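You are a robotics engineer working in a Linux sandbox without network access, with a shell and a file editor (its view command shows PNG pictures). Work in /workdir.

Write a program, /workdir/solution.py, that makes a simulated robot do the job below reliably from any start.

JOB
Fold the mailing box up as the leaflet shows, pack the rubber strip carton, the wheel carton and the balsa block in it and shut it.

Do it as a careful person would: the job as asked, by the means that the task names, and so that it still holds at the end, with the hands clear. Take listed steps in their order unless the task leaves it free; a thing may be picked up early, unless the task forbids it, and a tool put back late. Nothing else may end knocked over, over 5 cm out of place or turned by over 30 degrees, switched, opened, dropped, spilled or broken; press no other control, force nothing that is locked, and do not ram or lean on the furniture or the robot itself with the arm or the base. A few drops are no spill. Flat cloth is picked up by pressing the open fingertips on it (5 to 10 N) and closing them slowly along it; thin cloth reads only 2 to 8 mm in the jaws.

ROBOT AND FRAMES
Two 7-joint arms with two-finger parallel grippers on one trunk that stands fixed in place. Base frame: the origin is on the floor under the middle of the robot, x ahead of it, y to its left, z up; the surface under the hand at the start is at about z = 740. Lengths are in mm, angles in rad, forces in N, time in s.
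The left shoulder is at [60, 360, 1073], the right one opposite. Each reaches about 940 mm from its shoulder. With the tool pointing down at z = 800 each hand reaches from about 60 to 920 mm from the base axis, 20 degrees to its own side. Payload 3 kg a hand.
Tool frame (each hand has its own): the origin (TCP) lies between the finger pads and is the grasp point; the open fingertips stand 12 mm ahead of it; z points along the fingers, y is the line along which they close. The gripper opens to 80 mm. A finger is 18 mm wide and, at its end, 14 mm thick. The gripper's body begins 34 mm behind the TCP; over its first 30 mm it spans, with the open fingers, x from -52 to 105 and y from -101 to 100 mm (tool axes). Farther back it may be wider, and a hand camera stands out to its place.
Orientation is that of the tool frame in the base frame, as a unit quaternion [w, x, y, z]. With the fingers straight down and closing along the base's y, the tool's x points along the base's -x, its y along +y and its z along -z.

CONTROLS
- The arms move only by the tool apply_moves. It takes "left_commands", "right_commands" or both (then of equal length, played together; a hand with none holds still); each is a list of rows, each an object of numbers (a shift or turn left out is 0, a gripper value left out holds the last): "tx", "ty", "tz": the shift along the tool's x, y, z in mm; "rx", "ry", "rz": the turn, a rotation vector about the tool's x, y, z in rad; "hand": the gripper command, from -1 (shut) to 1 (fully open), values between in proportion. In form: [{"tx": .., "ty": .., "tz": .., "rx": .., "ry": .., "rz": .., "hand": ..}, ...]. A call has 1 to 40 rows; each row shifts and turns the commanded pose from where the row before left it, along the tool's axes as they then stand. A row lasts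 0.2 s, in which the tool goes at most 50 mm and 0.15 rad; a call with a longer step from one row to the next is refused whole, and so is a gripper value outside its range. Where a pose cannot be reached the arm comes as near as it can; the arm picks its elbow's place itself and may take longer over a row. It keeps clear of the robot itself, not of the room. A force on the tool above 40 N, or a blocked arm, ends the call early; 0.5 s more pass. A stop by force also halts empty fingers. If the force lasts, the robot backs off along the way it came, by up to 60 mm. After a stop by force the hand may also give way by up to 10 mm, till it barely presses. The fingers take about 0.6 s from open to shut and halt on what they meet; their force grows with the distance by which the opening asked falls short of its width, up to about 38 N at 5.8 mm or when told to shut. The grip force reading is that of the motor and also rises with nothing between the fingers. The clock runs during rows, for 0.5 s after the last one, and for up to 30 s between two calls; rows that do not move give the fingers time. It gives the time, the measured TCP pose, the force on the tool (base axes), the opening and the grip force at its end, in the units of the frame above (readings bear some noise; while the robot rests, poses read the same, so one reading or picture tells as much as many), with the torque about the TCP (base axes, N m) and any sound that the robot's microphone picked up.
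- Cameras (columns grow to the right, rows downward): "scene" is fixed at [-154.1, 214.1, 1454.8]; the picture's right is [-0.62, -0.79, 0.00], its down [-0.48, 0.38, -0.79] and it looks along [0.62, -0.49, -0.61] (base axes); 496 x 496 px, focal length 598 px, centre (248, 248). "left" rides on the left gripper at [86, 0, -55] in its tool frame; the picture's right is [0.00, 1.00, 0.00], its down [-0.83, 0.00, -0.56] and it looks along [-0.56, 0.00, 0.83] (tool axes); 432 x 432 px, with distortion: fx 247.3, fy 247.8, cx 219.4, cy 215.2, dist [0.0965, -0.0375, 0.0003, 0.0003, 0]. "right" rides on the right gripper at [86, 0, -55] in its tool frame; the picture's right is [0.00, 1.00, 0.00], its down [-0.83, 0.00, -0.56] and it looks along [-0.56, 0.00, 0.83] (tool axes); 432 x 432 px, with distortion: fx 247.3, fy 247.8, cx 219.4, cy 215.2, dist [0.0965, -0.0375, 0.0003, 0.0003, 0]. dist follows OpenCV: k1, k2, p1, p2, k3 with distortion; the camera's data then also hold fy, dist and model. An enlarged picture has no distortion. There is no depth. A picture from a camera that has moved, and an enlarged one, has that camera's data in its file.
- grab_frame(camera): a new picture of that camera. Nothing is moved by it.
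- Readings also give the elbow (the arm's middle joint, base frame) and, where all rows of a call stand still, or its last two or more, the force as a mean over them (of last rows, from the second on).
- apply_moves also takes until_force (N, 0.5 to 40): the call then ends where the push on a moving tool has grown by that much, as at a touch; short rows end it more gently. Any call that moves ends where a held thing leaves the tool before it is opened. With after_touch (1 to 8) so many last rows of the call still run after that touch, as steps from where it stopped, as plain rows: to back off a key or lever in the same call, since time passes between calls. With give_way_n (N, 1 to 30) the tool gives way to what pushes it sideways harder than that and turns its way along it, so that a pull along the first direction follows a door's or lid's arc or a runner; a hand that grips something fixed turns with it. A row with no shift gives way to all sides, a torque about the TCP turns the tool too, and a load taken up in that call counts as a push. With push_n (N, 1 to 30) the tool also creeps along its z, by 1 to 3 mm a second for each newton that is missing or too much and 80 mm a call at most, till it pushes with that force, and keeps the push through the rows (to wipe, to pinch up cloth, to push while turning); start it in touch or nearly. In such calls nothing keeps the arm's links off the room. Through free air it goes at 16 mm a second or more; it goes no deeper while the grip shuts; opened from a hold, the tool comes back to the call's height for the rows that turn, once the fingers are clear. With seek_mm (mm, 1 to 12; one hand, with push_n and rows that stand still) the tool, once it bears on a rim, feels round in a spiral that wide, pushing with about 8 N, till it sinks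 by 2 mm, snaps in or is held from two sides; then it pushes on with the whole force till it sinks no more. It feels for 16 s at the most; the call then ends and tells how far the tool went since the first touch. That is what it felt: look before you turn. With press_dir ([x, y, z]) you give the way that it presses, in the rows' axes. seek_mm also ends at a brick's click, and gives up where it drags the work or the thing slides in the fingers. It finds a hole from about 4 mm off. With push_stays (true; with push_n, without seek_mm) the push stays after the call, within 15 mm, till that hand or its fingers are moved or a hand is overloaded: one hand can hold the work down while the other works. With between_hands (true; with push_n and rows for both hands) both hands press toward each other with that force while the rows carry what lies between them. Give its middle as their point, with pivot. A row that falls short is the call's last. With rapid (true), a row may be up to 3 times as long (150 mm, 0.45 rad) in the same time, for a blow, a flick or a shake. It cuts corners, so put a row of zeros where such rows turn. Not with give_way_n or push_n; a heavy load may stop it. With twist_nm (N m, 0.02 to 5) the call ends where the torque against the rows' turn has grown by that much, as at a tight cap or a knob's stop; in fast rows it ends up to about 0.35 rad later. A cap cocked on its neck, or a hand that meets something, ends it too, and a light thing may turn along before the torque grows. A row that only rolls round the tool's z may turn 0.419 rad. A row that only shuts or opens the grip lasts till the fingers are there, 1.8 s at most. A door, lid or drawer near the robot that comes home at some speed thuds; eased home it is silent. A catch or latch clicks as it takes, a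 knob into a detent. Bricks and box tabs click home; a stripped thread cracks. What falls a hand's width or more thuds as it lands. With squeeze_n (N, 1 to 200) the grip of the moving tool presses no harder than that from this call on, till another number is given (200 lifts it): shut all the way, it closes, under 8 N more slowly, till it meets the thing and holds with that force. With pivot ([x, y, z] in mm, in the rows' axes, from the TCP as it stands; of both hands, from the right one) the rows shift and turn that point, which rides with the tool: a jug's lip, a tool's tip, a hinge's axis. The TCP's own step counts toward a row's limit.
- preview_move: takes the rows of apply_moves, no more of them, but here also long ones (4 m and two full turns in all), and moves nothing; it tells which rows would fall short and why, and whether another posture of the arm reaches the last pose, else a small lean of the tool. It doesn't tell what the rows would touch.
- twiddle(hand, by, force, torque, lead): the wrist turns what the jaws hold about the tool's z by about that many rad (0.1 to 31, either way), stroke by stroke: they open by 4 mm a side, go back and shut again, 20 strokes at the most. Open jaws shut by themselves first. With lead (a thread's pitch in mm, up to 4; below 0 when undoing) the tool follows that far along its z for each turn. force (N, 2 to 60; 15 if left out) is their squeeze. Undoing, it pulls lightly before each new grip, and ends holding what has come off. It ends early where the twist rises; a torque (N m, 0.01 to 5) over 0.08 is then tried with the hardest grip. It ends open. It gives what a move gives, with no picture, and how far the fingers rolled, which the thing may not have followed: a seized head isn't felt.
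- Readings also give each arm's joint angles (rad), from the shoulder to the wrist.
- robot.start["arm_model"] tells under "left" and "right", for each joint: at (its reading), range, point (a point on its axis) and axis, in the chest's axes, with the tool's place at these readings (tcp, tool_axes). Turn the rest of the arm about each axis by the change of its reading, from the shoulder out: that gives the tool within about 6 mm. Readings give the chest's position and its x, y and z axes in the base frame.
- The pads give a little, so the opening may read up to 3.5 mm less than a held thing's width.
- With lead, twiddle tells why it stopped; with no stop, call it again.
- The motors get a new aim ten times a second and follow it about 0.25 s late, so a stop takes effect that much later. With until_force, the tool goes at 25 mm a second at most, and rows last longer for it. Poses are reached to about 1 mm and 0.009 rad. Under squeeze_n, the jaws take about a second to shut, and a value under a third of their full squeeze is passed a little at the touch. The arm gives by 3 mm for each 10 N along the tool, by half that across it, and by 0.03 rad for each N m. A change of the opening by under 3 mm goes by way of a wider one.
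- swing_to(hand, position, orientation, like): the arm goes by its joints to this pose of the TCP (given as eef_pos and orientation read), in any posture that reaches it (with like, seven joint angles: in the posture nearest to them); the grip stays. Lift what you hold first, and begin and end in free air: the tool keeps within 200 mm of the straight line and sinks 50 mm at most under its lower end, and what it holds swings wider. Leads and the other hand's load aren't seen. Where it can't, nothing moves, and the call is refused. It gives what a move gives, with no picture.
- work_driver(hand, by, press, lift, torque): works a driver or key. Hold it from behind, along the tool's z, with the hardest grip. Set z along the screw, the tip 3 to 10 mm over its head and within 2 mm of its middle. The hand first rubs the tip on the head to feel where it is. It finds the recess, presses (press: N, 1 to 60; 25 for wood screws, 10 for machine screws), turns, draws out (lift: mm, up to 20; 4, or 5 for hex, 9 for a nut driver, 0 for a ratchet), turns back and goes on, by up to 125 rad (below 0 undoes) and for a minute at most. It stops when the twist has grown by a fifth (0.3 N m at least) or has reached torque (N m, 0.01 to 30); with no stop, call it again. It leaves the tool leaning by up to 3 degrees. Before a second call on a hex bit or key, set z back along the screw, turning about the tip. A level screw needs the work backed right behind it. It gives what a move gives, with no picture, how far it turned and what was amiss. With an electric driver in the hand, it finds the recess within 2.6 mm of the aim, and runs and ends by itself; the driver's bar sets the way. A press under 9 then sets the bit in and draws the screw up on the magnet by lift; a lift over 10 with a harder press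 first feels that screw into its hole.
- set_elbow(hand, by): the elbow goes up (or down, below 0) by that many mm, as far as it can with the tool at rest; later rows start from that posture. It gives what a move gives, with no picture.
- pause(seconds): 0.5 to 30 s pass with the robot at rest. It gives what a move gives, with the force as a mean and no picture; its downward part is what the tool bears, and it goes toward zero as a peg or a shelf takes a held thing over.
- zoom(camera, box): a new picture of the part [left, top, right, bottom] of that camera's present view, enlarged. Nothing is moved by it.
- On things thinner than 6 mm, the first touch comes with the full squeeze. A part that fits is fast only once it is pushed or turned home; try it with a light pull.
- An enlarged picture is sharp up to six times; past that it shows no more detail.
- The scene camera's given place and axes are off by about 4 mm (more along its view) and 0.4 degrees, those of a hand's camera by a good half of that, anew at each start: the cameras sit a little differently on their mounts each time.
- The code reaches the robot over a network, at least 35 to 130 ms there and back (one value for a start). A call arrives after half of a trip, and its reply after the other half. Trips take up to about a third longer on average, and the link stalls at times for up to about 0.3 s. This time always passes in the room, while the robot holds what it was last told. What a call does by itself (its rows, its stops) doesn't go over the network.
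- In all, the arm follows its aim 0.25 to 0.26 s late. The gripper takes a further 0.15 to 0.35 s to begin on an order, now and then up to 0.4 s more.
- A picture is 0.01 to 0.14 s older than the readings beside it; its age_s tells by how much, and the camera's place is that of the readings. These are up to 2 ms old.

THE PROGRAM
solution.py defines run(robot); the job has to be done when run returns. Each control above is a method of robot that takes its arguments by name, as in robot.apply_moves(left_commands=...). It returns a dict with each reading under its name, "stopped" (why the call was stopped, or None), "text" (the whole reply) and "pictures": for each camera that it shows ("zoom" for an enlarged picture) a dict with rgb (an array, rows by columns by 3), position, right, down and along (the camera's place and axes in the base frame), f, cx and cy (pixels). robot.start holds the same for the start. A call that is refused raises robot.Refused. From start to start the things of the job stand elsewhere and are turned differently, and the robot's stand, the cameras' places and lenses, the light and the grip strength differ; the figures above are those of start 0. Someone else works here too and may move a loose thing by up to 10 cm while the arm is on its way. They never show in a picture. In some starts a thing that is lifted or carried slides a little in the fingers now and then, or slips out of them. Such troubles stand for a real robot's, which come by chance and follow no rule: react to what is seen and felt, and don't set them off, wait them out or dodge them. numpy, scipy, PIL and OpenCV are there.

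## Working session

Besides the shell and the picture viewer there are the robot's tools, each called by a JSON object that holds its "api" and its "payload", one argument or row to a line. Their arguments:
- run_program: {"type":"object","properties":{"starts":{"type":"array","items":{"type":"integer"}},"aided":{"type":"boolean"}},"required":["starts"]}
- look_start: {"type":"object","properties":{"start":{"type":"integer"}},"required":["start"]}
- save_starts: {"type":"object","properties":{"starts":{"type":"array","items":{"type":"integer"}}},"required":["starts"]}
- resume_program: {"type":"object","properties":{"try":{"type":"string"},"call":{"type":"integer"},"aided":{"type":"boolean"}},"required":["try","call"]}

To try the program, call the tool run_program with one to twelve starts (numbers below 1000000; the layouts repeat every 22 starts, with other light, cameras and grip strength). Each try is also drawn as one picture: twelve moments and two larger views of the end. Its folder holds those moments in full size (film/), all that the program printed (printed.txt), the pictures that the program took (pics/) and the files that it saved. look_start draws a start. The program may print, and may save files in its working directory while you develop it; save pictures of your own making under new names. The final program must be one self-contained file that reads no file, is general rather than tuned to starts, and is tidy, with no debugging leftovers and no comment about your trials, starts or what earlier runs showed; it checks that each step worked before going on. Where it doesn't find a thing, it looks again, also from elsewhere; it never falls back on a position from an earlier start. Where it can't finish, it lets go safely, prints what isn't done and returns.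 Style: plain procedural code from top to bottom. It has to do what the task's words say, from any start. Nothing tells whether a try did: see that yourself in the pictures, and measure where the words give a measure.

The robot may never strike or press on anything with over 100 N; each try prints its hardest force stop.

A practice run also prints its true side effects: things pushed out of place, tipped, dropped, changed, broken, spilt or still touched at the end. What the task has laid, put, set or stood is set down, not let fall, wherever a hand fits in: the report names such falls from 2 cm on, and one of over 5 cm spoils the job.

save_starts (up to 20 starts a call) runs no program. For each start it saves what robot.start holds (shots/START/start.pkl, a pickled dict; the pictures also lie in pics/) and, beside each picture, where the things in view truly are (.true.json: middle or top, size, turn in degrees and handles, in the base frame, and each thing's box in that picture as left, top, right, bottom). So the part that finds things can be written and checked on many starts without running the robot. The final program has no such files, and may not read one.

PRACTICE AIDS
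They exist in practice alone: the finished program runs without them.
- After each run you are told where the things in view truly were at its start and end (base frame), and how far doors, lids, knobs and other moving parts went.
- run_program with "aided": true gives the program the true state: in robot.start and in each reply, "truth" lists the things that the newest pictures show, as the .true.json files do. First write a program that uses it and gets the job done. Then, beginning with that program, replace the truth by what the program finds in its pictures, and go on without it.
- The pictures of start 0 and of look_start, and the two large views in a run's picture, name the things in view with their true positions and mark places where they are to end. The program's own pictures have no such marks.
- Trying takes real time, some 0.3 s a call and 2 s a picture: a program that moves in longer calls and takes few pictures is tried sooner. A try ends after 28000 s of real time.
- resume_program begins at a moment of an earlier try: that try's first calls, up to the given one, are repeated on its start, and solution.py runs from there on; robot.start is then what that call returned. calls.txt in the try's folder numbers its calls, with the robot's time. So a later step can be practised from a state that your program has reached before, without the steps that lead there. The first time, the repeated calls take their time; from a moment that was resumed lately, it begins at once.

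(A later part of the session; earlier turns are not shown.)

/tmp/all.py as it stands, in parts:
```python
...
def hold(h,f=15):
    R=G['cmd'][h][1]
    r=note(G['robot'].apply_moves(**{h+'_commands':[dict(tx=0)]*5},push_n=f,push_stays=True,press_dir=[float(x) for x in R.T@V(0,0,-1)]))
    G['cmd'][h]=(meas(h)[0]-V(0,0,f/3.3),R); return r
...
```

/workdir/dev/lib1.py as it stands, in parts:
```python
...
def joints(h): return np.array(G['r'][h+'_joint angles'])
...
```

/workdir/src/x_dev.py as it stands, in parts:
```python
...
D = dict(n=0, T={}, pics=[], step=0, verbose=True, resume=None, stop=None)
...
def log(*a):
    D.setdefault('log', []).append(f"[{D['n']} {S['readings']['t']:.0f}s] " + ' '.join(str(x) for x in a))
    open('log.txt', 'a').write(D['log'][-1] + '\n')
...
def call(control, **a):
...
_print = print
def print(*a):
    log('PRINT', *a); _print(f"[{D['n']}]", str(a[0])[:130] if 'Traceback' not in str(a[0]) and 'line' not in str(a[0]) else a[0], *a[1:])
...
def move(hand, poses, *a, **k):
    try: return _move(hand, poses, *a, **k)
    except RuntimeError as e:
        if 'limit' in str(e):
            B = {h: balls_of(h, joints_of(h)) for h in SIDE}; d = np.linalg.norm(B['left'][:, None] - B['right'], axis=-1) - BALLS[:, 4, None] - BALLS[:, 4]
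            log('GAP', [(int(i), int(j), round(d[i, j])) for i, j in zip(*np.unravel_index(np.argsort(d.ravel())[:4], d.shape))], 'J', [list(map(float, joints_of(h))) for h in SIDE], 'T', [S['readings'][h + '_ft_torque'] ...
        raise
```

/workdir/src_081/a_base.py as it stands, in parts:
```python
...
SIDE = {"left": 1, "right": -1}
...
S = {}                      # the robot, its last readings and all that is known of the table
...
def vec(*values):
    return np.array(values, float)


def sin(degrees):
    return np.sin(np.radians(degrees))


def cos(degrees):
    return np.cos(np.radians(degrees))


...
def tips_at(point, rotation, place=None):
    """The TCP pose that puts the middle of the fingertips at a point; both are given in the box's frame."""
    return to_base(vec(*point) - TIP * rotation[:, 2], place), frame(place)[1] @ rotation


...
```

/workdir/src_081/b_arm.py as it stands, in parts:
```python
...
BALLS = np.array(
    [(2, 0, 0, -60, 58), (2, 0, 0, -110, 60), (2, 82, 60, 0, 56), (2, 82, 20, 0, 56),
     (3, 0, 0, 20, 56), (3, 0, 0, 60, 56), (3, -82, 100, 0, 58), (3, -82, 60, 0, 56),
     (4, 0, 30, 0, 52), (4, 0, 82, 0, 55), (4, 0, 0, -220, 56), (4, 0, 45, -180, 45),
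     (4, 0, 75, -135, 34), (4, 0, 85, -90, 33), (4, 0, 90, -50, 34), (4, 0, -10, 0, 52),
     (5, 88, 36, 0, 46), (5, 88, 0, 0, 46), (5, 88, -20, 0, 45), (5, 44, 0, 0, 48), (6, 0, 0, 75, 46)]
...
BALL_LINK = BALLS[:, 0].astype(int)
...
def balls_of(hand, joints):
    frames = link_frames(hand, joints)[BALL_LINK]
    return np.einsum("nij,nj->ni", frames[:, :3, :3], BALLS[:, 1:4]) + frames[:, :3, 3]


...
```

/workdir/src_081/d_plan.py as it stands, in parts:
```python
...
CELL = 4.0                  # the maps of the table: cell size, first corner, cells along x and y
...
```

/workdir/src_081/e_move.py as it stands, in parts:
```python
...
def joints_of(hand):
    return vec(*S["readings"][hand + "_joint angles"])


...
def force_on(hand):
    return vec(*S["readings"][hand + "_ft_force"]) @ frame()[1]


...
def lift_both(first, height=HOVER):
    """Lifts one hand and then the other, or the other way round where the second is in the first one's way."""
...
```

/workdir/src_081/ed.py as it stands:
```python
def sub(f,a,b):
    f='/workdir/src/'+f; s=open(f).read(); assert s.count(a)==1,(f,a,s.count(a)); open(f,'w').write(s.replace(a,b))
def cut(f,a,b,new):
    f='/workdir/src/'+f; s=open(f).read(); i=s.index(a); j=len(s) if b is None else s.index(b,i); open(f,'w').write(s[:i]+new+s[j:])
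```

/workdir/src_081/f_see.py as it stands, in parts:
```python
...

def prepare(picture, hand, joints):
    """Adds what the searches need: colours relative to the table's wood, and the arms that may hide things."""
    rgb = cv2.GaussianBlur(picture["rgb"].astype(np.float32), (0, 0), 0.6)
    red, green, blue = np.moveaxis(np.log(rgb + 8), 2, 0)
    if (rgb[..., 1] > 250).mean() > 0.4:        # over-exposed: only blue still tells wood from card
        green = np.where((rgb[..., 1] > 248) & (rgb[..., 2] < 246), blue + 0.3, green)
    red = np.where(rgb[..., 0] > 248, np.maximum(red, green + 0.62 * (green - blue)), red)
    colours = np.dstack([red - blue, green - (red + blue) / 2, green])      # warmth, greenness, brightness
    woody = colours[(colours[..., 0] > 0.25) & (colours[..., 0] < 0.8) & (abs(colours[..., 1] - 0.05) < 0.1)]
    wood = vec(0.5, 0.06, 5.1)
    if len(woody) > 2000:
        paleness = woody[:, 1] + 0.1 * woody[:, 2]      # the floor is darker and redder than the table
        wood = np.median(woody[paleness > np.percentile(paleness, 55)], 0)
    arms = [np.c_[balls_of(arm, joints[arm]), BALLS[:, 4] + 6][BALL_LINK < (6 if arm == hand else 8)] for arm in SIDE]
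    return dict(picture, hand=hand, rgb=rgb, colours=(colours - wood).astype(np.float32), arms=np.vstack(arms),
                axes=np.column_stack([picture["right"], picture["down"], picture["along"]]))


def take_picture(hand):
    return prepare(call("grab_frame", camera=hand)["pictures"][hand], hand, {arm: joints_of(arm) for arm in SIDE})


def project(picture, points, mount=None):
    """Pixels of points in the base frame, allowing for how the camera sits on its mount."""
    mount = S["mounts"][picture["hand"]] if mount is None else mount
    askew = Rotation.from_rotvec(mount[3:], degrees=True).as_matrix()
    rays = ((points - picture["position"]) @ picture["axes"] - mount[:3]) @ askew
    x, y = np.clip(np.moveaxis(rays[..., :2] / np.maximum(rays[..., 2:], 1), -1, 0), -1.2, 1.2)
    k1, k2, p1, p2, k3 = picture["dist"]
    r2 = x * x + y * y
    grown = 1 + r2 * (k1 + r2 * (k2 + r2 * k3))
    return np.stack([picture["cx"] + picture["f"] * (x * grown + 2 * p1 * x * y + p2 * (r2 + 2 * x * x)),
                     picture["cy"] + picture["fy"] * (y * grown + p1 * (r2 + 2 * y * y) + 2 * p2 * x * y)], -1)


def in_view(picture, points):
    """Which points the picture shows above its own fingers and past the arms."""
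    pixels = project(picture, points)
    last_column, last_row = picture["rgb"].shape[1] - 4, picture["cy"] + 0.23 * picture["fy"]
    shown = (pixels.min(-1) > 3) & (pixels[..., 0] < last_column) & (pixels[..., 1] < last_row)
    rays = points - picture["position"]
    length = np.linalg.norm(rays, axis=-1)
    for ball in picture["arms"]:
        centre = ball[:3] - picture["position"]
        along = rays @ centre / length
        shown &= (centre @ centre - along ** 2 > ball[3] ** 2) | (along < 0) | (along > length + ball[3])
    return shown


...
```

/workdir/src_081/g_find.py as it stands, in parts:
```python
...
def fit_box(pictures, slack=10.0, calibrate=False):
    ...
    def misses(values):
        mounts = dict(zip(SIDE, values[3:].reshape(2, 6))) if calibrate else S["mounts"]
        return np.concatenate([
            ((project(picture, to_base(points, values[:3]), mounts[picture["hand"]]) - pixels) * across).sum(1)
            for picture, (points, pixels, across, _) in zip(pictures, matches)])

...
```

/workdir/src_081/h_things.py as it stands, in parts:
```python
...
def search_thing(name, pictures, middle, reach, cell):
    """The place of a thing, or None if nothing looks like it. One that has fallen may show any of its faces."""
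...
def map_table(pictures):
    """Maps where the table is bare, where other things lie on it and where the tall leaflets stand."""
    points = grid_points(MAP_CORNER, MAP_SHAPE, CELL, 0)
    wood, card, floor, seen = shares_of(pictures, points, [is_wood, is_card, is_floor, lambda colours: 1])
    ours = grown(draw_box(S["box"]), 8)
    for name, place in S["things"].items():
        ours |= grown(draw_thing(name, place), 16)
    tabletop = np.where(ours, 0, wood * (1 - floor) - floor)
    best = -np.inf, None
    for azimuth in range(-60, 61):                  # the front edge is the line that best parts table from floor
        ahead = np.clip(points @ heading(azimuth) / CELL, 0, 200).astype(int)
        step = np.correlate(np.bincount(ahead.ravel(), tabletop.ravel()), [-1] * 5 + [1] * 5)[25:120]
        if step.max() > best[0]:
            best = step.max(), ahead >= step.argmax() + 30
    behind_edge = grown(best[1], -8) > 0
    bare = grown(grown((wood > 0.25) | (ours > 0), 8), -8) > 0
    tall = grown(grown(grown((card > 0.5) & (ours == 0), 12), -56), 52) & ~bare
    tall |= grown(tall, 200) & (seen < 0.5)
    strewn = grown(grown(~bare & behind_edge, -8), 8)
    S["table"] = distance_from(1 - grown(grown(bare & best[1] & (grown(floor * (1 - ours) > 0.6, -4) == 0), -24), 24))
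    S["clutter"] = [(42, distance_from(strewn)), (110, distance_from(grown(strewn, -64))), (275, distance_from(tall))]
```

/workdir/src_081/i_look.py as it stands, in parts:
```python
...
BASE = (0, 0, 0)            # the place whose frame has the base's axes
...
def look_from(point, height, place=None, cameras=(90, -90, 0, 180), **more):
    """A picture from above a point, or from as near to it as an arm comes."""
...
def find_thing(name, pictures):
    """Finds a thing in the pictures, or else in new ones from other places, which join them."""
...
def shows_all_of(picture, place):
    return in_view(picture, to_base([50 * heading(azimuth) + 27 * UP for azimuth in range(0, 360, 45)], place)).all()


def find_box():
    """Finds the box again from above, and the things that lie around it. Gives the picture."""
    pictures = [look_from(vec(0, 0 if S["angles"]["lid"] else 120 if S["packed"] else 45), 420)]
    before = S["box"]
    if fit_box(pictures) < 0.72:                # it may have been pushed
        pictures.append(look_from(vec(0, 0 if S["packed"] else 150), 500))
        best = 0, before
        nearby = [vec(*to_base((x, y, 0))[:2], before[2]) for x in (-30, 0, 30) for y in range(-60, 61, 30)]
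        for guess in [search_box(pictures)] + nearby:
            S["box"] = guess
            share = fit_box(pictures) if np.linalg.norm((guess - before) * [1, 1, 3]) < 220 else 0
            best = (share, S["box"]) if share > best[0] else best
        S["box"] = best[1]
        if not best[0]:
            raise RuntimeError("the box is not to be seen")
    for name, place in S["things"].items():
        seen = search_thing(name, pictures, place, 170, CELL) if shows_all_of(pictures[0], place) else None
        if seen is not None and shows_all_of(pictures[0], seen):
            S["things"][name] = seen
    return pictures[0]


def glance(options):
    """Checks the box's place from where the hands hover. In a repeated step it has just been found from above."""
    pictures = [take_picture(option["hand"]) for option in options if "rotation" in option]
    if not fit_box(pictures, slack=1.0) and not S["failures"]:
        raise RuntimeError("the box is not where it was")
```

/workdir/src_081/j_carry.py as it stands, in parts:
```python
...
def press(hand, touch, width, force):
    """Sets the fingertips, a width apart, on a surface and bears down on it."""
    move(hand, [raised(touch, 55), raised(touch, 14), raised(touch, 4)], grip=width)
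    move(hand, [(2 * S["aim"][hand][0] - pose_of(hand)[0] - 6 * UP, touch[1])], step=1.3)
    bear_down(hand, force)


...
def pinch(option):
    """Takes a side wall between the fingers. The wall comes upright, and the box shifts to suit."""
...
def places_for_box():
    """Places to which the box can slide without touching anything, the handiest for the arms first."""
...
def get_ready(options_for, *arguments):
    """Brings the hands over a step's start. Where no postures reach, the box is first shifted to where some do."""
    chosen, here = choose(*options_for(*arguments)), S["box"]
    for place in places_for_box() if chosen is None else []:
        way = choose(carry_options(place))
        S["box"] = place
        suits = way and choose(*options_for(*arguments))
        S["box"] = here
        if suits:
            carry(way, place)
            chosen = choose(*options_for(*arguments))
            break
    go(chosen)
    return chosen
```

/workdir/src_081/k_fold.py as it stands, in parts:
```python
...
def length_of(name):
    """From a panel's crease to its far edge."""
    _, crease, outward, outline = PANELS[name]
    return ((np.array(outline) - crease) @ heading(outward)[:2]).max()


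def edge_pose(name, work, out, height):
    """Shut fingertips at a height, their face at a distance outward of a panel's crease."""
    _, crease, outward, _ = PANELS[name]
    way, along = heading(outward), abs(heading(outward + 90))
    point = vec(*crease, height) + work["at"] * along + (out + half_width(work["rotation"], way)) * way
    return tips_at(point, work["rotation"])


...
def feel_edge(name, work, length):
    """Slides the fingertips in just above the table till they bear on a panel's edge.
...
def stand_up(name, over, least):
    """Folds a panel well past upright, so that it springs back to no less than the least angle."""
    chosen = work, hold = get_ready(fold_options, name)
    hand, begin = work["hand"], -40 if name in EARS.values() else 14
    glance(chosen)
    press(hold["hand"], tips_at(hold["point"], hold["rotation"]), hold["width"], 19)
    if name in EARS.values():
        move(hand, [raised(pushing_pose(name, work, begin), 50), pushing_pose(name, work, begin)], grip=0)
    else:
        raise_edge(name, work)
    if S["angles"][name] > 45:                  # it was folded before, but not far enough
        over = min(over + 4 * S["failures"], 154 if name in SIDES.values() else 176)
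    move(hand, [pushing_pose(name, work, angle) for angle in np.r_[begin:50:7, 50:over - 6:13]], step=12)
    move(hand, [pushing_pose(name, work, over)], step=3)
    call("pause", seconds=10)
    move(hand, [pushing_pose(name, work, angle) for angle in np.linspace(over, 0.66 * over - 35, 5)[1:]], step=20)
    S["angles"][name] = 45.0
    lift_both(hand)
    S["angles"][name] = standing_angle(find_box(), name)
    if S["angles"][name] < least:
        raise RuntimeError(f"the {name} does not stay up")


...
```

```bash
cd /workdir; awk -F'[[ ]' '($2>=38 && $2<=43) || ($2>=54 && $2<=63) || ($2>=75 && $2<=86)' runs/082_start110/log.txt | cut -c1-200; cat runs/082_start110/log.txt | grep GAP | cut -c1-100
```

```text
[38 67s]    . l tips [-153.9   62.8    0.8] F [ 0.2 -0.3  0.4] w 0.0 | other F [ 3.4 -1.  16.3] |  | box off [ 5.3 -1.6] yaw -0.8 z 0 tilt 0
[39 68s]    . l tips [-150.    62.8    0.9] F [-0.2 -0.1 -0.2] w 0.0 | other F [ 3.4 -1.9 15.2] |  | box off [ 5.3 -1.6] yaw -0.8 z 0 tilt 0
[40 69s]    . l tips [-148.1   62.2    1.2] F [-4.1 -0.7  0.1] w 0.0 | other F [ 4.  -1.5 15.1] |  | box off [ 5.3 -1.6] yaw -0.8 z 0 tilt 0
[41 70s] STOP apply_moves stopped in row 3 (right hand): the force on the tool passed its limit at 40 N (the readings are from after the
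[41 70s]    . l tips [-147.3   63.     0.2] F [-0.7  0.8  0.3] w 0.0 | other F [0.2 0.4 1.3] |  | box off [ 9.4 -2.2] yaw -1.8 z 0 tilt 0
[41 70s] GAP [(17, 9, 62), (18, 9, 64), (32, 32, 64), (31, 31, 64)] J [[0.265, 0.935, 0.777, 1.911, -0.99, 0.742, -0.026], [-0.894, 0.785, 0.892, 2.356, -1.243, 0.623, -0.471]] T [[0.03, -0.01, 0.01],
[41 70s] PRINT fold up the left side: the left hand did not get through: stopped in row 3 (right hand): the force on the tool passed its limit at 40 N (the readings are from after the stop); the comma
[43 71s]    . l tips [-147.4   61.6  129.9] F [ 0.1  0.2 -0.2] w 0.0 | other F [-0.8  0.  -0.4] |  | box off [ 9.4 -2.2] yaw -1.8 z 0 tilt 0
[54 89s]    . r tips [ 12.1 -51.7   2.9] F [ 0.  -0.4  4.7] w 44.1 | other F [-0.3  0.9 -0.6] |  | box off [-0.  -1.6] yaw -0.3 z 0 tilt 0
[55 90s]    . r tips [ 12.1 -51.6   2.7] F [-0.6 -3.  13.8] w 44.1 | other F [-0.2 -0.   0. ] |  | box off [-0.  -1.6] yaw -0.3 z 0 tilt 0
[56 91s]    . r tips [ 12.1 -51.6   2.7] F [-2.6 -1.2 19.1] w 44.1 | other F [-0.7  0.2  0.6] |  | box off [-0.  -1.6] yaw -0.3 z 0 tilt 0
[57 93s]    . l tips [-168.1   61.5    3.8] F [ 0.1 -0.4 -0.6] w 0.0 | other F [-3.1 -0.1 19.9] |  | box off [-0.  -1.6] yaw -0.3 z 0 tilt 0
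[58 94s]    . l tips [-165.1   61.8    2.4] F [ 0.5 -0.3 -0.8] w 0.0 | other F [-1.5 -0.7 19. ] |  | box off [-0.  -1.6] yaw -0.3 z 0 tilt 0
[59 95s]    . l tips [-158.9   62.3    0.8] F [ 0.6 -0.6 -0.2] w 0.0 | other F [-2.2 -1.4 19.6] |  | box off [-0.  -1.6] yaw -0.3 z 0 tilt 0
[60 96s]    . l tips [-154.8   62.2    1.5] F [0.3 1.  0.7] w 0.0 | other F [-3.1 -1.3 18.4] |  | box off [-0.1 -0.6] yaw -0.3 z 0 tilt 0
[61 97s]    . l tips [-154.1   62.1    0.7] F [-10.4   2.6   2.6] w 0.0 | other F [-1.9 -0.9 19.1] |  | box off [-0.  -1.6] yaw -0.3 z 0 tilt 0
[62 98s] STOP apply_moves stopped in row 4 (right hand): the force on the tool passed its limit at 40 N (the readings are from after the
[62 98s]    . l tips [-151.5   62.     2.1] F [-0.3  0.5 -0.4] w 0.0 | other F [0.1 0.3 0.5] | LS4 | box off [ 3.1 -2.2] yaw -0.3 z 0 tilt 0
[62 98s] GAP [(17, 9, 63), (32, 32, 63), (31, 31, 64), (18, 9, 65)] J [[0.255, 0.934, 0.777, 1.904, -0.974, 0.745, -0.079], [-0.887, 0.791, 0.887, 2.34, -1.236, 0.625, -0.456]] T [[0.0, 0.01, -0.01], 
[62 98s] PRINT fold up the left side: the left hand did not get through: stopped in row 4 (right hand): the force on the tool passed its limit at 40 N (the readings are from after the stop); the comma
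[75 119s]    . r tips [ 56.1 -58.6   7.2] F [ 0.8 -0.5  1.1] w 20.3 | other F [-0.3  0.4 -0.2] | LS4 | box off [ 0.6 -1.4] yaw 0.0 z 0 tilt 0
[76 120s]    . r tips [ 59.2 -57.3   3.1] F [-0.7 -0.5  4.4] w 20.3 | other F [0.6 0.4 0.7] | LS4 | box off [ 0.6 -1.4] yaw 0.0 z 0 tilt 0
[77 122s]    . r tips [ 59.2 -57.2   3. ] F [-5.5  0.5 14.3] w 20.3 | other F [-0.1  0.9  1.1] | LS4 | box off [ 0.6 -1.4] yaw 0.0 z 0 tilt 0
[78 123s]    . r tips [ 59.2 -57.1   3. ] F [-1.  -1.2 16.4] w 20.3 | other F [ 0.6  0.2 -0.1] | LS4 | box off [ 0.6 -1.4] yaw 0.0 z 0 tilt 0
[79 123s]    . r tips [ 59.3 -57.1   3. ] F [ 2.3 -0.6 19.7] w 20.3 | other F [ 0.   0.6 -0.1] | LS4 | box off [ 0.6 -1.4] yaw 0.0 z 0 tilt 0
[80 125s]    . l tips [-167.    63.3    3.8] F [-0.3 -0.2  0.1] w 0.0 | other F [ 1.3 -0.4 19.6] | LS4 | box off [ 0.6 -1.4] yaw 0.0 z 0 tilt 0
[81 126s]    . l tips [-163.6   62.4    2.4] F [-1.5 -0.4  0.6] w 0.0 | other F [ 2.5 -1.  18.1] | LS4 | box off [ 0.6 -1.4] yaw 0.0 z 0 tilt 0
[82 127s]    . l tips [-157.4   62.9    1.3] F [-0.1 -0.1 -0.5] w 0.0 | other F [ 1.3 -1.2 19.3] | LS4 | box off [ 0.6 -1.4] yaw 0.0 z 0 tilt 0
[83 128s]    . l tips [-154.1   62.4    0.5] F [-1.   1.3 -0.2] w 0.0 | other F [ 1.4 -0.3 18.9] | LS3 | box off [ 0.6 -1.4] yaw 0.0 z 0 tilt 0
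[84 129s]    . l tips [-153.5   62.3    0.2] F [-9.5  3.5  1.6] w 0.0 | other F [ 1.7 -0.6 19.2] | LS3 | box off [ 0.6 -1.4] yaw 0.0 z 0 tilt 0
[85 130s] STOP apply_moves stopped in row 3 (right hand): the force on the tool passed its limit at 40 N (the readings are from after the
[85 130s]    . l tips [-152.7   62.6    0.2] F [ 0.6 -0.   0.4] w 0.0 | other F [ 0.3  0.1 -0.2] | LS4 | box off [ 3.5 -1. ] yaw 0.0 z 0 tilt 0
[85 130s] GAP [(17, 9, 74), (18, 9, 77), (16, 9, 77), (22, 32, 79)] J [[0.061, 1.166, 1.03, 1.869, -1.271, 0.97, -3.115], [-0.829, 0.833, 0.85, 2.203, -1.148, 0.654, -0.567]] T [[-0.02, 0.03, 0.0], [-
[85 130s] PRINT fold up the left side: the left hand did not get through: stopped in row 3 (right hand): the force on the tool passed its limit at 40 N (the readings are from after the stop); the comm
[41 70s] GAP [(17, 9, 62), (18, 9, 64), (32, 32, 64), (31, 31, 64)] J [[0.265, 0.935, 0.777, 1.911, 
[62 98s] GAP [(17, 9, 63), (32, 32, 63), (31, 31, 64), (18, 9, 65)] J [[0.255, 0.934, 0.777, 1.904, 
[85 130s] GAP [(17, 9, 74), (18, 9, 77), (16, 9, 77), (22, 32, 79)] J [[0.061, 1.166, 1.03, 1.869, -
```

```bash
cd /workdir; python3 - <<'E'
import glob,re
for f in sorted(glob.glob('runs/0[678]*/log.txt')):
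    L=open(f).read().split('\n'); step=''
    for i,l in enumerate(L):
        if '=====' in l: step=l.split('===== ')[1]
        if 'STOP' in l and 'limit' in l and int(f[5:8])>=66:
            prev=[x for x in L[max(0,i-3):i] if ' . ' in x][-1:]
            print(f[5:17],step[:26],'|',re.search(r'row \d+ \(\w+',l).group(0) if 'row' in l else l[:40],'|',prev[0][12:105] if prev else '')
E
python3 - <<'E'
import glob,re,numpy as np
# first raise of sides/wings/flap: slips, and box shift
n=0;slip=0
for f in sorted(glob.glob('/workdir/runs/0[78]*/log.txt')):
    if int(f.split('/')[3][:3]) in (79,80):
        t=open(f).read(); n+=1; slip+=t.count('slips off')
print(n,slip)
E
```

```text
067_start23/ 3 fold in the left front e | row 22 (left |   . r tips [-133.1 -108.4   27.5] F [-0.5  0.2  0.1] w 0.0 | other F [-0.5  2.7 15.6] | LS86 
067_start23/ 4 fold in the right front  | row 19 (left |   . r tips [ 130.1 -113.9   26.5] F [-0.7 -0.1  1.2] w 0.0 | other F [ 1.8 -1.1 19.6] | LS95 
067_start23/ 5 fold in the left back ea | row 21 (right |   . l tips [-133.5  108.5   27. ] F [-0.3  1.  -0.3] w 0.0 | other F [-3.5 -1.  19.8] | LS94 
067_start25/ 3 fold in the left front e | row 22 (left |  . r tips [-135.8 -108.6   25.5] F [-0.4 -0.2  0.4] w 0.0 | other F [ 0.5  3.1 18.8] | LS85 R
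067_start25/ 4 fold in the right front  | row 21 (left |   . r tips [ 130.5 -112.5   27.9] F [ 0.2 -0.2  0.7] w 0.0 | other F [-2.2  1.4 17.7] | LS82 
067_start26/ 2 fold up the left side | row 2 (right |  . l tips [-154.8   61.9    1.2] F [-3.2  0.5  2. ] w 0.1 | other F [-3.1 -1.4 21.4] | RS85 R
067_start26/ 3 fold in the left front e | row 20 (left |   . r tips [-129.6 -114.5   27.9] F [-0.2 -0.1  0.6] w 0.0 | other F [ 0.2 -0.7 17.2] | LS86 
067_start26/ 3 fold in the left front e | row 22 (left |   . r tips [-134.2 -108.8   27.4] F [ 0.1 -0.6  0.1] w 0.0 | other F [ 0.7  0.8 17.4] | LS86 
067_start26/ 13 crease the flap | row 2 (left |   . l tips [-57.8 314.9   1.1] F [-0.3  0.7 -0.6] w 0.1 | other F [-0.4 -4.2 20.5] | LS90 RS8
067_start27/ 5 fold in the left back ea | row 22 (right |   . l tips [-134.8  107.5   26.1] F [-0.5  0.2 -0.3] w 0.1 | other F [-2.1  1.  16.3] | LS94 
067_start27/ 7 roll in the front wall | row 3 (right |   . r tips [  26.7 -201.1   82.3] F [ 0.5  0.8 -0.1] w 0.0 | other F [-0.3 -0.6 18.2] | LS90 
067_start28/ 9 pack the wheel carton | row 4 (right |   . r tips [-223.1 -224.8   32.1] F [-2.6  2.5  7.2] w 6.1 | other F [ 0.3 -0.3 -0.3] | LS90 
067_start28/ 9 pack the wheel carton | row 2 (right |   . r tips [-211.2 -220.    31.9] F [1.  1.2 8.3] w 6.1 | other F [0.4 0.5 0.2] | LS90 RS89 L
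067_start28/ 9 pack the wheel carton | row 4 (right |   . r tips [-209.5 -215.6   31.7] F [-0.7  1.3  8.9] w 6.1 | other F [ 0.7 -0.9 -0.5] | LS90 
067_start29/ 9 pack the wheel carton | row 13 (left |   . l tips [ 191.2 -183.1   29.4] F [ 1.4 -2.   5.6] w 6.7 | other F [0.5 0.7 0.2] | LS89 RS9
067_start30/ 14 shut the lid | row 3 (right | 
067_start30/ 14 shut the lid | row 3 (right | 
067_start32/ 3 fold in the left front e | row 22 (left |   . r tips [-136.6 -108.6   28.4] F [ 0.1 -0.6 -0.3] w 0.4 | other F [ 0.   3.6 18.8] | LS86 
067_start32/ 3 fold in the left front e | row 21 (left |   . r tips [-131.4 -112.9   25.7] F [-0.3 -0.4 -0.3] w 0.4 | other F [ 1.1  2.6 17.6] | LS94 
067_start32/ 4 fold in the right front  | row 22 (left |   . r tips [ 133.4 -108.    27.3] F [-0.2  0.4 -0.2] w 0.4 | other F [ 1.8  2.7 21.5] | LS80 
067_start32/ 8 pack the rubber strip ca | row 7 (right |   . r tips [  63.  -366.7   27.6] F [-0.1 -0.9  9.1] w 6.7 | other F [-0.4  0.3  0. ] | LS90 
067_start32/ 13 crease the flap | row 2 (left |   . l tips [-57.9 326.8   0.6] F [-0.3  0.2  0.1] w 0.0 | other F [ 1.9  0.  18.4] | LS90 RS8
067_start36/ 3 fold in the left front e | row 22 (left |   . r tips [-132.7 -109.2   28.3] F [-0.5  0.6  0.4] w 0.0 | other F [-1.   2.  16.3] | LS87 
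067_start36/ 3 fold in the left front e | row 21 (left |   . r tips [-130.  -115.6   26.3] F [-1.   0.   0.3] w 0.0 | other F [-0.3 -0.9 17.2] | LS94 
067_start36/ 3 fold in the left front e | row 21 (left |   . r tips [-127.4 -112.8   28.1] F [0.2 0.  0.4] w 0.0 | other F [ 0.1  2.3 19. ] | LS94 RS8
067_start36/ 3 fold in the left front e | row 22 (left |   . r tips [-133.6 -107.1   26.9] F [-0.1  0.5  0.1] w 0.0 | other F [-2.2 -0.2 18.2] | LS94 
067_start39/ 3 fold in the left front e | row 21 (left |  . r tips [-130.8 -112.5   27.6] F [ 0.2  0.3 -0.7] w 0.0 | other F [-0.5  0.2 15.8] | LS87 R
067_start39/ 6 fold in the right back e | row 20 (right |   . l tips [130.1 113.1  26. ] F [0. 0. 1.] w 0.1 | other F [-3.  -3.7 20.1] | LS82 RS94 LF88
067_start40/ 4 fold in the right front  | row 21 (left |   . r tips [ 129.3 -111.3   27.8] F [0.8 0.4 0.2] w 0.0 | other F [-1.6  0.5 18.3] | LS83 RS8
072_start23/ 4 fold in the right front  | row 21 (left |   . r tips [ 135.  -117.5   21.4] F [-0.2 -0.   0.3] w 0.0 | other F [-1.3  1.6 16.8] | LS79 
072_start24/ 14 shut the lid | row 3 (right | 
072_start24/ 14 shut the lid | row 3 (right | 
072_start28/ 3 fold in the left front e | row 20 (left |   . r tips [-133.6 -118.3   21.7] F [ 0.3 -0.   0.8] w 0.0 | other F [-0.1  2.8 18.2] | LS84 
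072_start30/ 13 crease the flap | row 2 (left |   . l tips [-58.5 325.7   1.2] F [ 0.2  0.3 -0.5] w 0.2 | other F [-2.3 -1.3 16.1] | LS89 RS9
072_start32/ 3 fold in the left front e | row 19 (left |   . r tips [-133.8 -119.2   22.5] F [ 0.3 -0.7  0.4] w 0.0 | other F [ 0.2  4.6 19.2] | LS83 
072_start41/ 13 crease the flap | row 3 (left |   . l tips [ 58.  327.6   4.2] F [0.2 0.  0.1] w 0.0 | other F [-1.4 -3.4 18.3] | LS90 RS89 L
074_start22/ 3 fold in the left front e | row 19 (left |   . r tips [-133.6 -118.    25.3] F [-0.2  0.6  0.1] w 0.1 | other F [ 0.3  1.6 19.6] | LS84 
074_start24/ 4 fold in the right front  | row 19 (left |   . r tips [ 133.8 -117.5   22.6] F [-0.8  0.   0.9] w 0.2 | other F [-2.8  2.1 19.3] | LS80 
074_start26/ 1 fold up the right side | row 5 (right | . r tips [-13.1 -51.8   7.2] F [-0.5 -0.3  1.1] w 44.0 | other F [0.6 1.  0. ] |  | box off [
074_start26/ 2 fold up the left side | row 3 (right |  . l tips [-153.    62.4    0.8] F [-6.4  2.2  0.9] w 0.0 | other F [-0.2 -3.  18.2] | RS83 |
074_start26/ 3 fold in the left front e | row 20 (left |   . r tips [-134.  -117.9   22.8] F [0. 0. 1.] w 0.0 | other F [-1.7  3.4 20.7] | LS84 RS83 L
074_start28/ 3 fold in the left front e | row 19 (left |   . r tips [-134.3 -117.9   22.1] F [ 0.9 -0.9  0.1] w 0.0 | other F [-0.9  0.4 21.2] | LS83 
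074_start35/ 13 crease the flap | row 3 (left |   . l tips [ 58.9 332.8   2.9] F [-0.8  0.3  0. ] w 0.1 | other F [-1.2 -2.1 19.7] | LS90 RS9
074_start38/ 4 fold in the right front  | row 20 (left |   . r tips [ 132.9 -116.2   22.6] F [-0.5 -0.4 -0.5] w 0.0 | other F [ 0.8 -2.3 17.7] | LS80 
074_start43/ 4 fold in the right front  | row 21 (left |   . r tips [ 133.3 -117.4   19.8] F [ 0.6  0.5 -0.6] w 0.0 | other F [-2.5  0.9 17.6] | LS79 
079_start40/ 1 fold up the left side | row 2 (right | . l tips [-153.2   61.7    0.9] F [-7.1  1.6  1.1] w 0.0 | other F [ 1.5 -2.3 17. ] |  | box 
082_start110 1 fold up the left side | row 3 (right | . l tips [-148.1   62.2    1.2] F [-4.1 -0.7  0.1] w 0.0 | other F [ 4.  -1.5 15.1] |  | box 
082_start110 1 fold up the left side | row 4 (right | . l tips [-154.1   62.1    0.7] F [-10.4   2.6   2.6] w 0.0 | other F [-1.9 -0.9 19.1] |  | b
082_start110 1 fold up the left side | row 3 (right |  . l tips [-153.5   62.3    0.2] F [-9.5  3.5  1.6] w 0.0 | other F [ 1.7 -0.6 19.2] | LS3 | 
24 0
```

```bash
cd /workdir/src; cat > /tmp/x_exp.py <<'E'

def experiment():
    name='left side'; S['failures']=0; res={}
    for rep in range(5):
        S['tried']=[]; S['barred']=[]
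        chosen = work, hold = get_ready(fold_options, name); hand=work['hand']; glance(chosen)
        for label,force,step,bite in [('base',19,5,6.5),('slow',19,1.2,6.5),('light',14,5,6.5),('heavy',24,5,6.5),('bite5',19,5,4.5)]:
            try:
                press(hold["hand"], tips_at(hold["point"], hold["rotation"]), hold["width"], force)
                felt=feel_edge(name, work, length_of(name))
                if felt is None: raise RuntimeError('none')
                length,height=felt
                arc = [edge_pose(name, work, (length - bite) * cos(angle), (length - bite + 3) * sin(angle) + height) for angle in (0, 3, 7, 10)]
                move(hand, arc, step=step)
                out=f"ok{D['T']['mailing box left side']['now']:.0f}/{force_on(hand)[0]:.0f}"
                move(hand,[edge_pose(name, work, length+13, 10)])
            except RuntimeError as e: out='STOP' if 'limit' in str(e) else str(e)[:8]
            res.setdefault(label,[]).append(out)
            lift_both(hand,30)
            t=D['T']['mailing box']; S['box']=vec(*t['centre'][:2],t['yaw'])
        lift_both(hand)
    for k,v in res.items(): _print(k,v)
E
./mkd /workdir/runs/082_start110/state01.pkl /tmp/x_exp.py
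```

```text
resume at call 20 after find the box and the things
```

{"api": "resume_program", "payload": {
  "try": "082_start110",
  "call": 20,
  "aided": true
}}

```text
start 110: the program ran to its end; ended at 431 s after 412 calls; force stops 3, the hardest at 40 N; side effects: none; picture: runs/083_start110/film.png
truly, at the start (base frame, mm): mailing box middle [507.0, -232.0, 741.0], turned -5.0 degrees; rubber strip carton middle [337.0, -560.0, 754.0], turned -128.0 degrees; mailing box inside top [507.0, -230.0, 743.0], turned -5.0 degrees; wheel carton middle [457.0, -584.0, 753.0], turned -27.0 degrees; balsa block middle [475.0, -472.0, 752.0], turned -179.0 degrees; mailing box back wall middle [516.0, -131.0, 741.0], turned to -0.0 degrees (shut 90.0, open 0.0); mailing box lid middle [524.0, -35.0, 741.0], turned to 0.0 degrees (shut 90.0, open 0.0); mailing box left back ear middle [397.0, -121.0, 741.0], turned to 0.0 degrees (shut 90.0, open 0.0); mailing box left lid wing middle [416.0, -22.0, 741.0], turned to 0.0 degrees (shut 90.0, open 0.0); mailing box lid flap middle [533.0, 57.0, 741.0], turned to 0.0 degrees (shut 90.0, open 0.0); mailing box left side middle [388.0, -221.0, 741.0], turned to 0.0 degrees (shut 90.0, open 0.0); mailing box right lid wing middle [633.0, -41.0, 741.0], turned to 0.0 degrees (shut 90.0, open 0.0); mailing box right back ear middle [634.0, -142.0, 741.0], turned to 0.0 degrees (shut 90.0, open 0.0); polishing cloth middle [393.0, -761.0, 754.0], its own corners [[282.0, -688.0, 755.0], [308.0, -775.0, 741.0], [508.0, -782.0, 741.0], [452.0, -673.0, 741.0]], 38% lying open; mailing box inner wall middle [493.0, -385.0, 741.0], turned to 0.0 degrees (shut 90.0, open 0.0); mailing box right side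 middle [626.0, -243.0, 741.0], turned to 0.0 degrees (shut 90.0, open 0.0)
truly, at the end (base frame, mm): mailing box middle [556.0, -251.0, 742.0], turned -15.0 degrees; rubber strip carton middle [337.0, -560.0, 754.0], turned -128.0 degrees; mailing box inside top [557.0, -250.0, 743.0], turned -15.0 degrees; wheel carton middle [457.0, -584.0, 753.0], turned -27.0 degrees; balsa block middle [475.0, -472.0, 752.0], turned -179.0 degrees; mailing box front wall middle [530.0, -350.0, 742.0], turned to 0.1 degrees (shut 90.0, open 0.0); mailing box left back ear middle [468.0, -123.0, 742.0], turned to 0.0 degrees (shut 90.0, open 0.0); mailing box wall top middle [523.0, -375.0, 742.0], turned to -0.0 degrees (shut 90.0, open 0.0); mailing box left side middle [441.0, -220.0, 742.0], turned to 0.3 degrees (shut 90.0, open 0.0); mailing box inner wall middle [517.0, -399.0, 742.0], turned to -0.0 degrees (shut 90.0, open 0.0); mailing box right front ear middle [644.0, -383.0, 742.0], turned to 0.0 degrees (shut 90.0, open 0.0); mailing box right side middle [672.0, -282.0, 742.0], turned to 0.1 degrees (shut 90.0, open 0.0); mailing box left front ear middle [414.0, -321.0, 742.0], turned to 0.0 degrees (shut 90.0, open 0.0); mailing box left lid wing middle [503.0, -29.0, 742.0], turned to 0.0 degrees (shut 90.0, open 0.0); mailing box back wall middle [583.0, -153.0, 742.0], turned to -0.0 degrees (shut 90.0, open 0.0); mailing box right back ear middle [698.0, -185.0, 742.0], turned to 0.0 degrees (shut 90.0, open 0.0)
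truly, parts that move: mailing box back wall turns from 90 (shut) to 0 (open) degrees: -0 at the start, -0 to -0 on the way, -0 at the end; mailing box lid turns from 90 (shut) to 0 (open) degrees: 0 at the start, 0 to 0 on the way, 0 at the end; mailing box left back ear turns from 90 (shut) to 0 (open) degrees: 0 at the start, 0 to 0.1 on the way, 0 at the end; mailing box left lid wing turns from 90 (shut) to 0 (open) degrees: 0 at the start, 0 to 0 on the way, 0 at the end; mailing box lid flap turns from 90 (shut) to 0 (open) degrees: 0 at the start, 0 to 0 on the way, 0 at the end; mailing box left side turns from 90 (shut) to 0 (open) degrees: 0 at the start, 0 to 8.7 on the way, 0.3 at the end; mailing box right lid wing turns from 90 (shut) to 0 (open) degrees: 0 at the start, 0 to 0 on the way, 0 at the end; mailing box right back ear turns from 90 (shut) to 0 (open) degrees: 0 at the start, 0 to 0 on the way, 0 at the end
base ['ok7/-7', 'ok6/-9', 'ok6/-8', 'ok5/-8', 'ok5/-10']
slow ['ok5/-8', 'ok8/-9', 'STOP', 'ok7/-7', 'ok7/-8']
light ['ok9/-7', 'ok7/-7', 'ok7/-5', 'ok5/-8', 'ok7/-7']
heavy ['ok8/-10', 'STOP', 'STOP', 'ok7/-9', 'ok7/-10']
bite5 ['ok7/-10', 'ok8/-6', 'ok8/-8', 'ok7/-8', 'ok7/-6']
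t 430.6
```

```bash
cd /workdir; for r in 072_start41 074_start35 072_start30; do echo == $r; sed -n '/crease the flap/,$p' runs/$r/log.txt | grep -B5 -A1 -m1 "STOP" | sed 's/| LS[^|]*|/|/' | cut -c1-170; done; awk '$2>690' runs/081_start109/calls.txt | awk '{printf "%s:%s:%s ", $1,$2,substr($4,1,5)}' | cut -c1-900
```

```text
== 072_start41
[425 813s]    . r tips [-48.7 162.4   2.7] F [-1.1 -0.9  3.7] w 20.0 | other F [-0.6 -0.5 -0.5] | box off [1.6 0.1] yaw 0.6 z 0 tilt 0
[426 814s]    . r tips [-48.7 162.4   2.5] F [-3.  -2.8 11.2] w 20.0 | other F [-0.  -0.4  0.5] | box off [1.6 0.1] yaw 0.6 z 1 tilt 0
[427 816s]    . r tips [-48.7 162.4   2.4] F [-1.5 -3.6 18.3] w 20.0 | other F [0.7 0.2 0.2] | box off [1.6 0.1] yaw 0.6 z 1 tilt 0
[428 817s]    . l tips [ 57.4 331.3   4.8] F [-0.7  0.2 -0.4] w 0.0 | other F [-2.8 -3.3 18.1] | box off [1.6 0.1] yaw 0.6 z 1 tilt 0
[429 818s]    . l tips [ 58.  327.6   4.2] F [0.2 0.  0.1] w 0.0 | other F [-1.4 -3.4 18.3] | box off [1.6 0.1] yaw 0.6 z 1 tilt 0
[430 820s] STOP apply_moves stopped in row 3 (left hand): the force on the tool passed its limit at 40 N (the readings are from after the 
[430 820s]    . l tips [ 57.9 323.5   0. ] F [ 0.   0.1 -0.4] w 14.1 | other F [-1.8 -0.8  2.3] | box off [1.6 0.1] yaw 0.6 z 1 tilt 0
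== 074_start35
[417 784s]    . l tips [ 58.9 321.    1. ] F [2.5 7.9 0.4] w 0.1 | other F [-0.9 -1.8 19.2] | box off [-0.8 -0.1] yaw -0.3 z 1 tilt 0
[418 786s]    . l tips [ 59.9 315.5  15.4] F [ 3.1  7.6 -1.4] w 0.1 | other F [-1.8 -3.7 21.4] | box off [-2.8 -2.3] yaw -1.3 z 1 tilt 0
[419 787s]    . l tips [ 57.  326.   17.8] F [-0.3  0.7  0.3] w 0.1 | other F [-1.7 -6.  19.6] | box off [-2.8 -2.3] yaw -1.3 z 1 tilt 0
[420 788s]    . l tips [ 57.6 336.6   3.5] F [ 0.3  0.7 -0.2] w 0.1 | other F [-1.  -3.7 19.3] | box off [-2.8 -2.3] yaw -1.3 z 1 tilt 0
[421 789s]    . l tips [ 58.9 332.8   2.9] F [-0.8  0.3  0. ] w 0.1 | other F [-1.2 -2.1 19.7] | box off [-2.8 -2.3] yaw -1.3 z 1 tilt 0
[422 791s] STOP apply_moves stopped in row 3 (left hand): the force on the tool passed its limit at 40 N (the readings are from after the 
[422 791s]    . l tips [ 57.6 326.1   0.3] F [ 0.2 -0.6  0.4] w 0.6 | other F [-1.1  0.1  1.5] | box off [-2.8 -2.3] yaw -1.3 z 1 tilt 0
== 072_start30
[351 647s]    . r tips [ 51.9 184.7   3. ] F [-0.1 -0.8 14.6] w 19.9 | other F [0.1 0.1 0.3] | box off [0.6 0.2] yaw -0.2 z 1 tilt 0
[352 648s]    . r tips [ 51.9 184.7   3. ] F [-1.4 -0.7 17.1] w 19.9 | other F [-0.1 -0.2  1. ] | box off [0.6 0.2] yaw -0.2 z 1 tilt 0
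[353 650s]    . l tips [-59.1 336.5   4.8] F [0.7 0.4 0.3] w 0.2 | other F [-3.6 -2.1 18.1] | box off [0.6 0.2] yaw -0.2 z 1 tilt 0
[354 651s]    . l tips [-58.8 332.2   3.6] F [ 0.  -0.5 -0.2] w 0.2 | other F [-1.  -1.1 16.5] | box off [0.6 0.2] yaw -0.2 z 1 tilt 0
[355 652s]    . l tips [-58.5 325.7   1.2] F [ 0.2  0.3 -0.5] w 0.2 | other F [-2.3 -1.3 16.1] | box off [0.6 0.2] yaw -0.2 z 1 tilt 0
[356 653s] STOP apply_moves stopped in row 2 (left hand): the force on the tool passed its limit at 40 N (the readings are from after the 
[356 653s]    . l tips [-59.  324.9   1.1] F [-0.1  0.9  1.2] w 13.3 | other F [ 0.2 -0.1  0.6] | box off [ 2.7 -4.7] yaw 0.8 z 0 tilt 0
360:693.1:swing 361:693.2:grab_ 362:694.3:apply 363:695.5:apply 364:696.7:apply 365:699.3:apply 366:700.5:apply 367:700.5:previ 368:701.9:apply 369:704.0:swing 370:707.8:swing 371:712.8:swing 372:712.9:grab_ 373:715.3:swing 374:717.4:swing 375:719.2:swing 376:719.3:grab_ 377:719.4:grab_ 378:720.9:apply 379:722.3:apply 380:723.7:apply 381:724.8:apply 382:725.7:apply 383:726.7:apply 384:728.3:apply 385:729.3:apply 386:730.5:apply 387:731.5:apply 388:732.5:apply 389:734.2:apply 390:735.8:apply 391:737.0:apply 392:738.0:apply 393:739.4:apply 394:740.6:apply 395:740.7:previ 396:742.1:apply 397:742.2:previ 398:743.5:apply 399:748.5:swing 400:751.5:swing 401:751.6:grab_ 402:755.8:swing 403:760.0:swing 404:760.1:grab_ 405:760.2:grab_ 406:761.7:apply 407:763.3:apply 408:764.5:apply 409:765.5:apply 410:766.3:apply 411:767.9:apply 412:768.8:apply 413:770.0:apply 414:771.0:apply 415:772.0:apply 416:
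```

```bash
cd /workdir/src; python3 - <<'E'
exec(open('ed.py').read())
sub('f_see.py','def prepare(picture, hand, joints):','def prepare(picture, camera, joints):')
sub('f_see.py','''    arms = [np.c_[balls_of(arm, joints[arm]), BALLS[:, 4] + 6][BALL_LINK < (6 if arm == hand else 8)] for arm in SIDE]
    return dict(picture, hand=hand, rgb=rgb, colours=(colours - wood).astype(np.float32), arms=np.vstack(arms),
                axes=np.column_stack([picture["right"], picture["down"], picture["along"]]))
''','''    arms = [np.c_[balls_of(arm, joints[arm]), BALLS[:, 4] + 6][BALL_LINK < (6 if arm == camera else 8)] for arm in SIDE]
    return dict(picture, camera=camera, rgb=rgb, colours=(colours - wood).astype(np.float32), arms=np.vstack(arms),
                axes=np.column_stack([picture["right"], picture["down"], picture["along"]]),
                fy=picture.get("fy", picture["f"]), dist=picture.get("dist", np.zeros(5)))
''')
sub('f_see.py','''def take_picture(hand):
    return prepare(call("grab_frame", camera=hand)["pictures"][hand], hand, {arm: joints_of(arm) for arm in SIDE})
''','''def take_picture(camera):
    picture = call("grab_frame", camera=camera)["pictures"][camera]
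    return prepare(picture, camera, {arm: joints_of(arm) for arm in SIDE})
''')
sub('f_see.py','mount = S["mounts"][picture["hand"]] if mount is None else mount','mount = S["mounts"].get(picture["camera"], np.zeros(6)) if mount is None else mount')
sub('f_see.py','''    """Which points the picture shows above its own fingers and past the arms."""
    pixels = project(picture, points)
    last_column, last_row = picture["rgb"].shape[1] - 4, picture["cy"] + 0.23 * picture["fy"]
''','''    """Which points the picture shows past the arms and, if it is a hand's, above that hand's fingers."""
    pixels = project(picture, points)
    last_row, last_column = vec(*picture["rgb"].shape[:2]) - 4
    if picture["camera"] in SIDE:
        last_row = picture["cy"] + 0.23 * picture["fy"]
''')
sub('g_find.py','mounts[picture["hand"]]','mounts[picture["camera"]]')
sub('i_look.py','''def find_box():''','''def seen_again(name, picture):
    """A thing's place in a picture that shows all of it and all of its last place; else None."""
    before = S["things"][name]
    place = search_thing(name, [picture], before, 170, CELL) if shows_all_of(picture, before) else None
    return place if place is not None and shows_all_of(picture, place) else None


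def find_things():
    """Finds all the things again from above, since someone may have moved one."""
    picture = None
    for name, before in S["things"].items():
        place = picture and seen_again(name, picture)
        if place is None:
            picture = look_from(before[:2], 440, BASE)
            place = search_thing(name, [picture], before, 170, CELL)
        if place is None:
            find_thing(name, [picture])
        else:
            S["things"][name] = place


def check_things(pictures):
    """Checks that no picture shows a thing away from its place."""
    for name, before in S["things"].items():
        places = [seen_again(name, picture) for picture in pictures]
        if any(place is not None and np.linalg.norm((place - before)[:2]) > 30 for place in places):
            raise RuntimeError(f"the {name} is not where it was")


def find_box():''')
sub('i_look.py','''    for name, place in S["things"].items():
        seen = search_thing(name, pictures, place, 170, CELL) if shows_all_of(pictures[0], place) else None
        if seen is not None and shows_all_of(pictures[0], seen):
            S["things"][name] = seen
''','''    for name in S["things"]:
        place = seen_again(name, pictures[0])
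        if place is not None:
            S["things"][name] = place
''')
sub('i_look.py','''        raise RuntimeError("the box is not where it was")
''','''        raise RuntimeError("the box is not where it was")
    return pictures
''')
sub('j_carry.py','''    glance(chosen)
    work = chosen[0]
    pinch(work)
''','''    work, pictures = chosen[0], glance(chosen)
    pinch(work)
    if not S["failures"]:
        check_things(pictures + [take_picture("scene")])
''')
sub('j_carry.py','''    for place in places_for_box() if chosen is None else []:
''','''    if chosen is None:
        find_things()
    for place in places_for_box() if chosen is None else []:
''')
sub('k_fold.py','''hold["width"], 19)''','''hold["width"], 15 if S["failures"] % 2 else 19)''')
E
sed -n '/^def get_ready/,$p' j_carry.py; cat fake.py; cat dry.py; grep -n '"hand"\]' f_see.py g_find.py h_things.py i_look.py
```

```text
def get_ready(options_for, *arguments):
    """Brings the hands over a step's start. Where no postures reach, the box is first shifted to where some do."""
    chosen, here = choose(*options_for(*arguments)), S["box"]
    if chosen is None:
        find_things()
    for place in places_for_box() if chosen is None else []:
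        way = choose(carry_options(place))
        S["box"] = place
        suits = way and choose(*options_for(*arguments))
        S["box"] = here
        if suits:
            carry(way, place)
            chosen = choose(*options_for(*arguments))
            break
    go(chosen)
    return chosen
# a kinematic stand-in for the robot, to try planning offline
import sys; sys.path.insert(0,'/workdir/dev')
from truths import *
class Fake:
    class Refused(Exception): pass
    def __init__(s,n,ns):
        s.start=start(n); s.ns=ns; s.r={k:v for k,v in s.start.items() if k!='pictures'}; s.start['truth']=list(truth(n).values()); s.n=0; s.log=[]
    def put(s,h,q):
        ns=s.ns; F=ns['link_frames'](h,q)[7]; x,y,z,w=ns['Rotation'].from_matrix(F[:3,:3]).as_quat()
        s.r.update({h+'_joint angles':list(q),h+'_eef_pos':list(F[:3,3]),h+'_orientation':[w,x,y,z]})
    def rep(s): return dict(s.r,stopped=None,text='',pictures={'left':{},'right':{}})
    def swing_to(s,hand,position,orientation,like): s.put(hand,np.array(like)); s.log.append(hand[0]); s.r['t']+=2; return s.rep()
    def grab_frame(s,camera): return s.rep()
    def apply_moves(s,**k):
        ns=s.ns
        for h in ('left','right'):
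            q=np.array(s.r[h+'_joint angles']); F=ns['link_frames'](h,q)[7]; p,R=F[:3,3],F[:3,:3]
            for row in k.get(h+'_commands',[]):
                p=p+R@[row.get(a,0) for a in('tx','ty','tz')]; R=R@ns['Rotation'].from_rotvec([row.get(a,0) for a in('rx','ry','rz')]).as_matrix(); q,ok=ns['joints_for'](h,(p,R),q); s.r['t']+=0.2
                if not ok: print('unreached',h,p)
            s.put(h,q)
        return s.rep()
import sys,time; sys.path.insert(0,'/workdir/src')
exec(open('/workdir/src/vt.py').read())
sys.path.insert(0,'/workdir/dev'); from truths import truth
def go(c):
    if c is None: raise RuntimeError('infeasible')
def carry(way,place): print('\n    carry',way[0]['hand'][0],way[0]['sx'],place,end=' '); S['box']=place
def sight_thing(*a): return True
def set_down(*a): pass
def put_in_box(*a): pass
def take(name,w): S['w']=w; return w['poses'][1]
def bring(name,hand,poses): w=S['w']; print('\n    shift',S['things'][name],w['place'],short(w),'lean %.0f'%np.degrees(np.arccos(-w['rotation'][2,2])),end=' '); S['things'][name]=w['place']
def drag(name,w): print('\n    drag',S['things'][name],w['way'],short(w),'lean %.0f'%np.degrees(np.arccos(-w['rotation'][2,2])),end=' '); S['things'][name]=S['things'][name]+0.7*w['way']
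def short(o): return o['hand'][0]+str(round(np.degrees(np.arctan2(*o['rotation'][1::-1,0]))))+(f"@{o['at']}" if 'at' in o else '')+(f"@{o['point'][1]:.0f}" if 'point' in o else '') if 'rotation' in o else '-'
for n in [int(a) for a in sys.argv[1:]] or LAY:
    d=load(n); S['box']=d['box']; t0=time.time()
    for name in THINGS:
        t=d['T'].get(name) or truth(n)[name]; S['things'][name]=vec(*t['centre'][:2],t['yaw'])
    map_table(d['P']); print('\n==',n,S['box'],end=' ')
    for title,step,*a in job_steps():
        f={stand_up:fold_options,roll_front_wall:roll_options,pack:pack_options,shut_lid:lid_options}[step]
        if f is None: continue
        if step is pack:
            try: pack(*a); print(a[0][:2],end=' | ')
            except RuntimeError: print('\n    FAIL',title,S['things'].pop(a[0]),end=' '); S['packed'].append(a[0])
            continue
        try: w,h=get_ready(f,*a[:1]); print(''.join(x[0] for x in title.split()[-3:] if x not in('the','up','in')),short(w),short(h),end=' | ')
        except RuntimeError: print('\n    FAIL',title,S['things'].get(a[0]) if a else '',end=' ')
        if step is stand_up: S['angles'][a[0]]=a[2]+2
        if step is pack: del S['things'][a[0]]; S['packed'].append(a[0])
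        if step is roll_front_wall: S["angles"].update({"front wall": 89.0, "wall top": 87.0, "inner wall": 94.0})
    print(round(time.time()-t0),'s',flush=True)
i_look.py:23:    return take_picture(chosen[0]["hand"])
i_look.py:123:    pictures = [take_picture(option["hand"]) for option in options if "rotation" in option]
```

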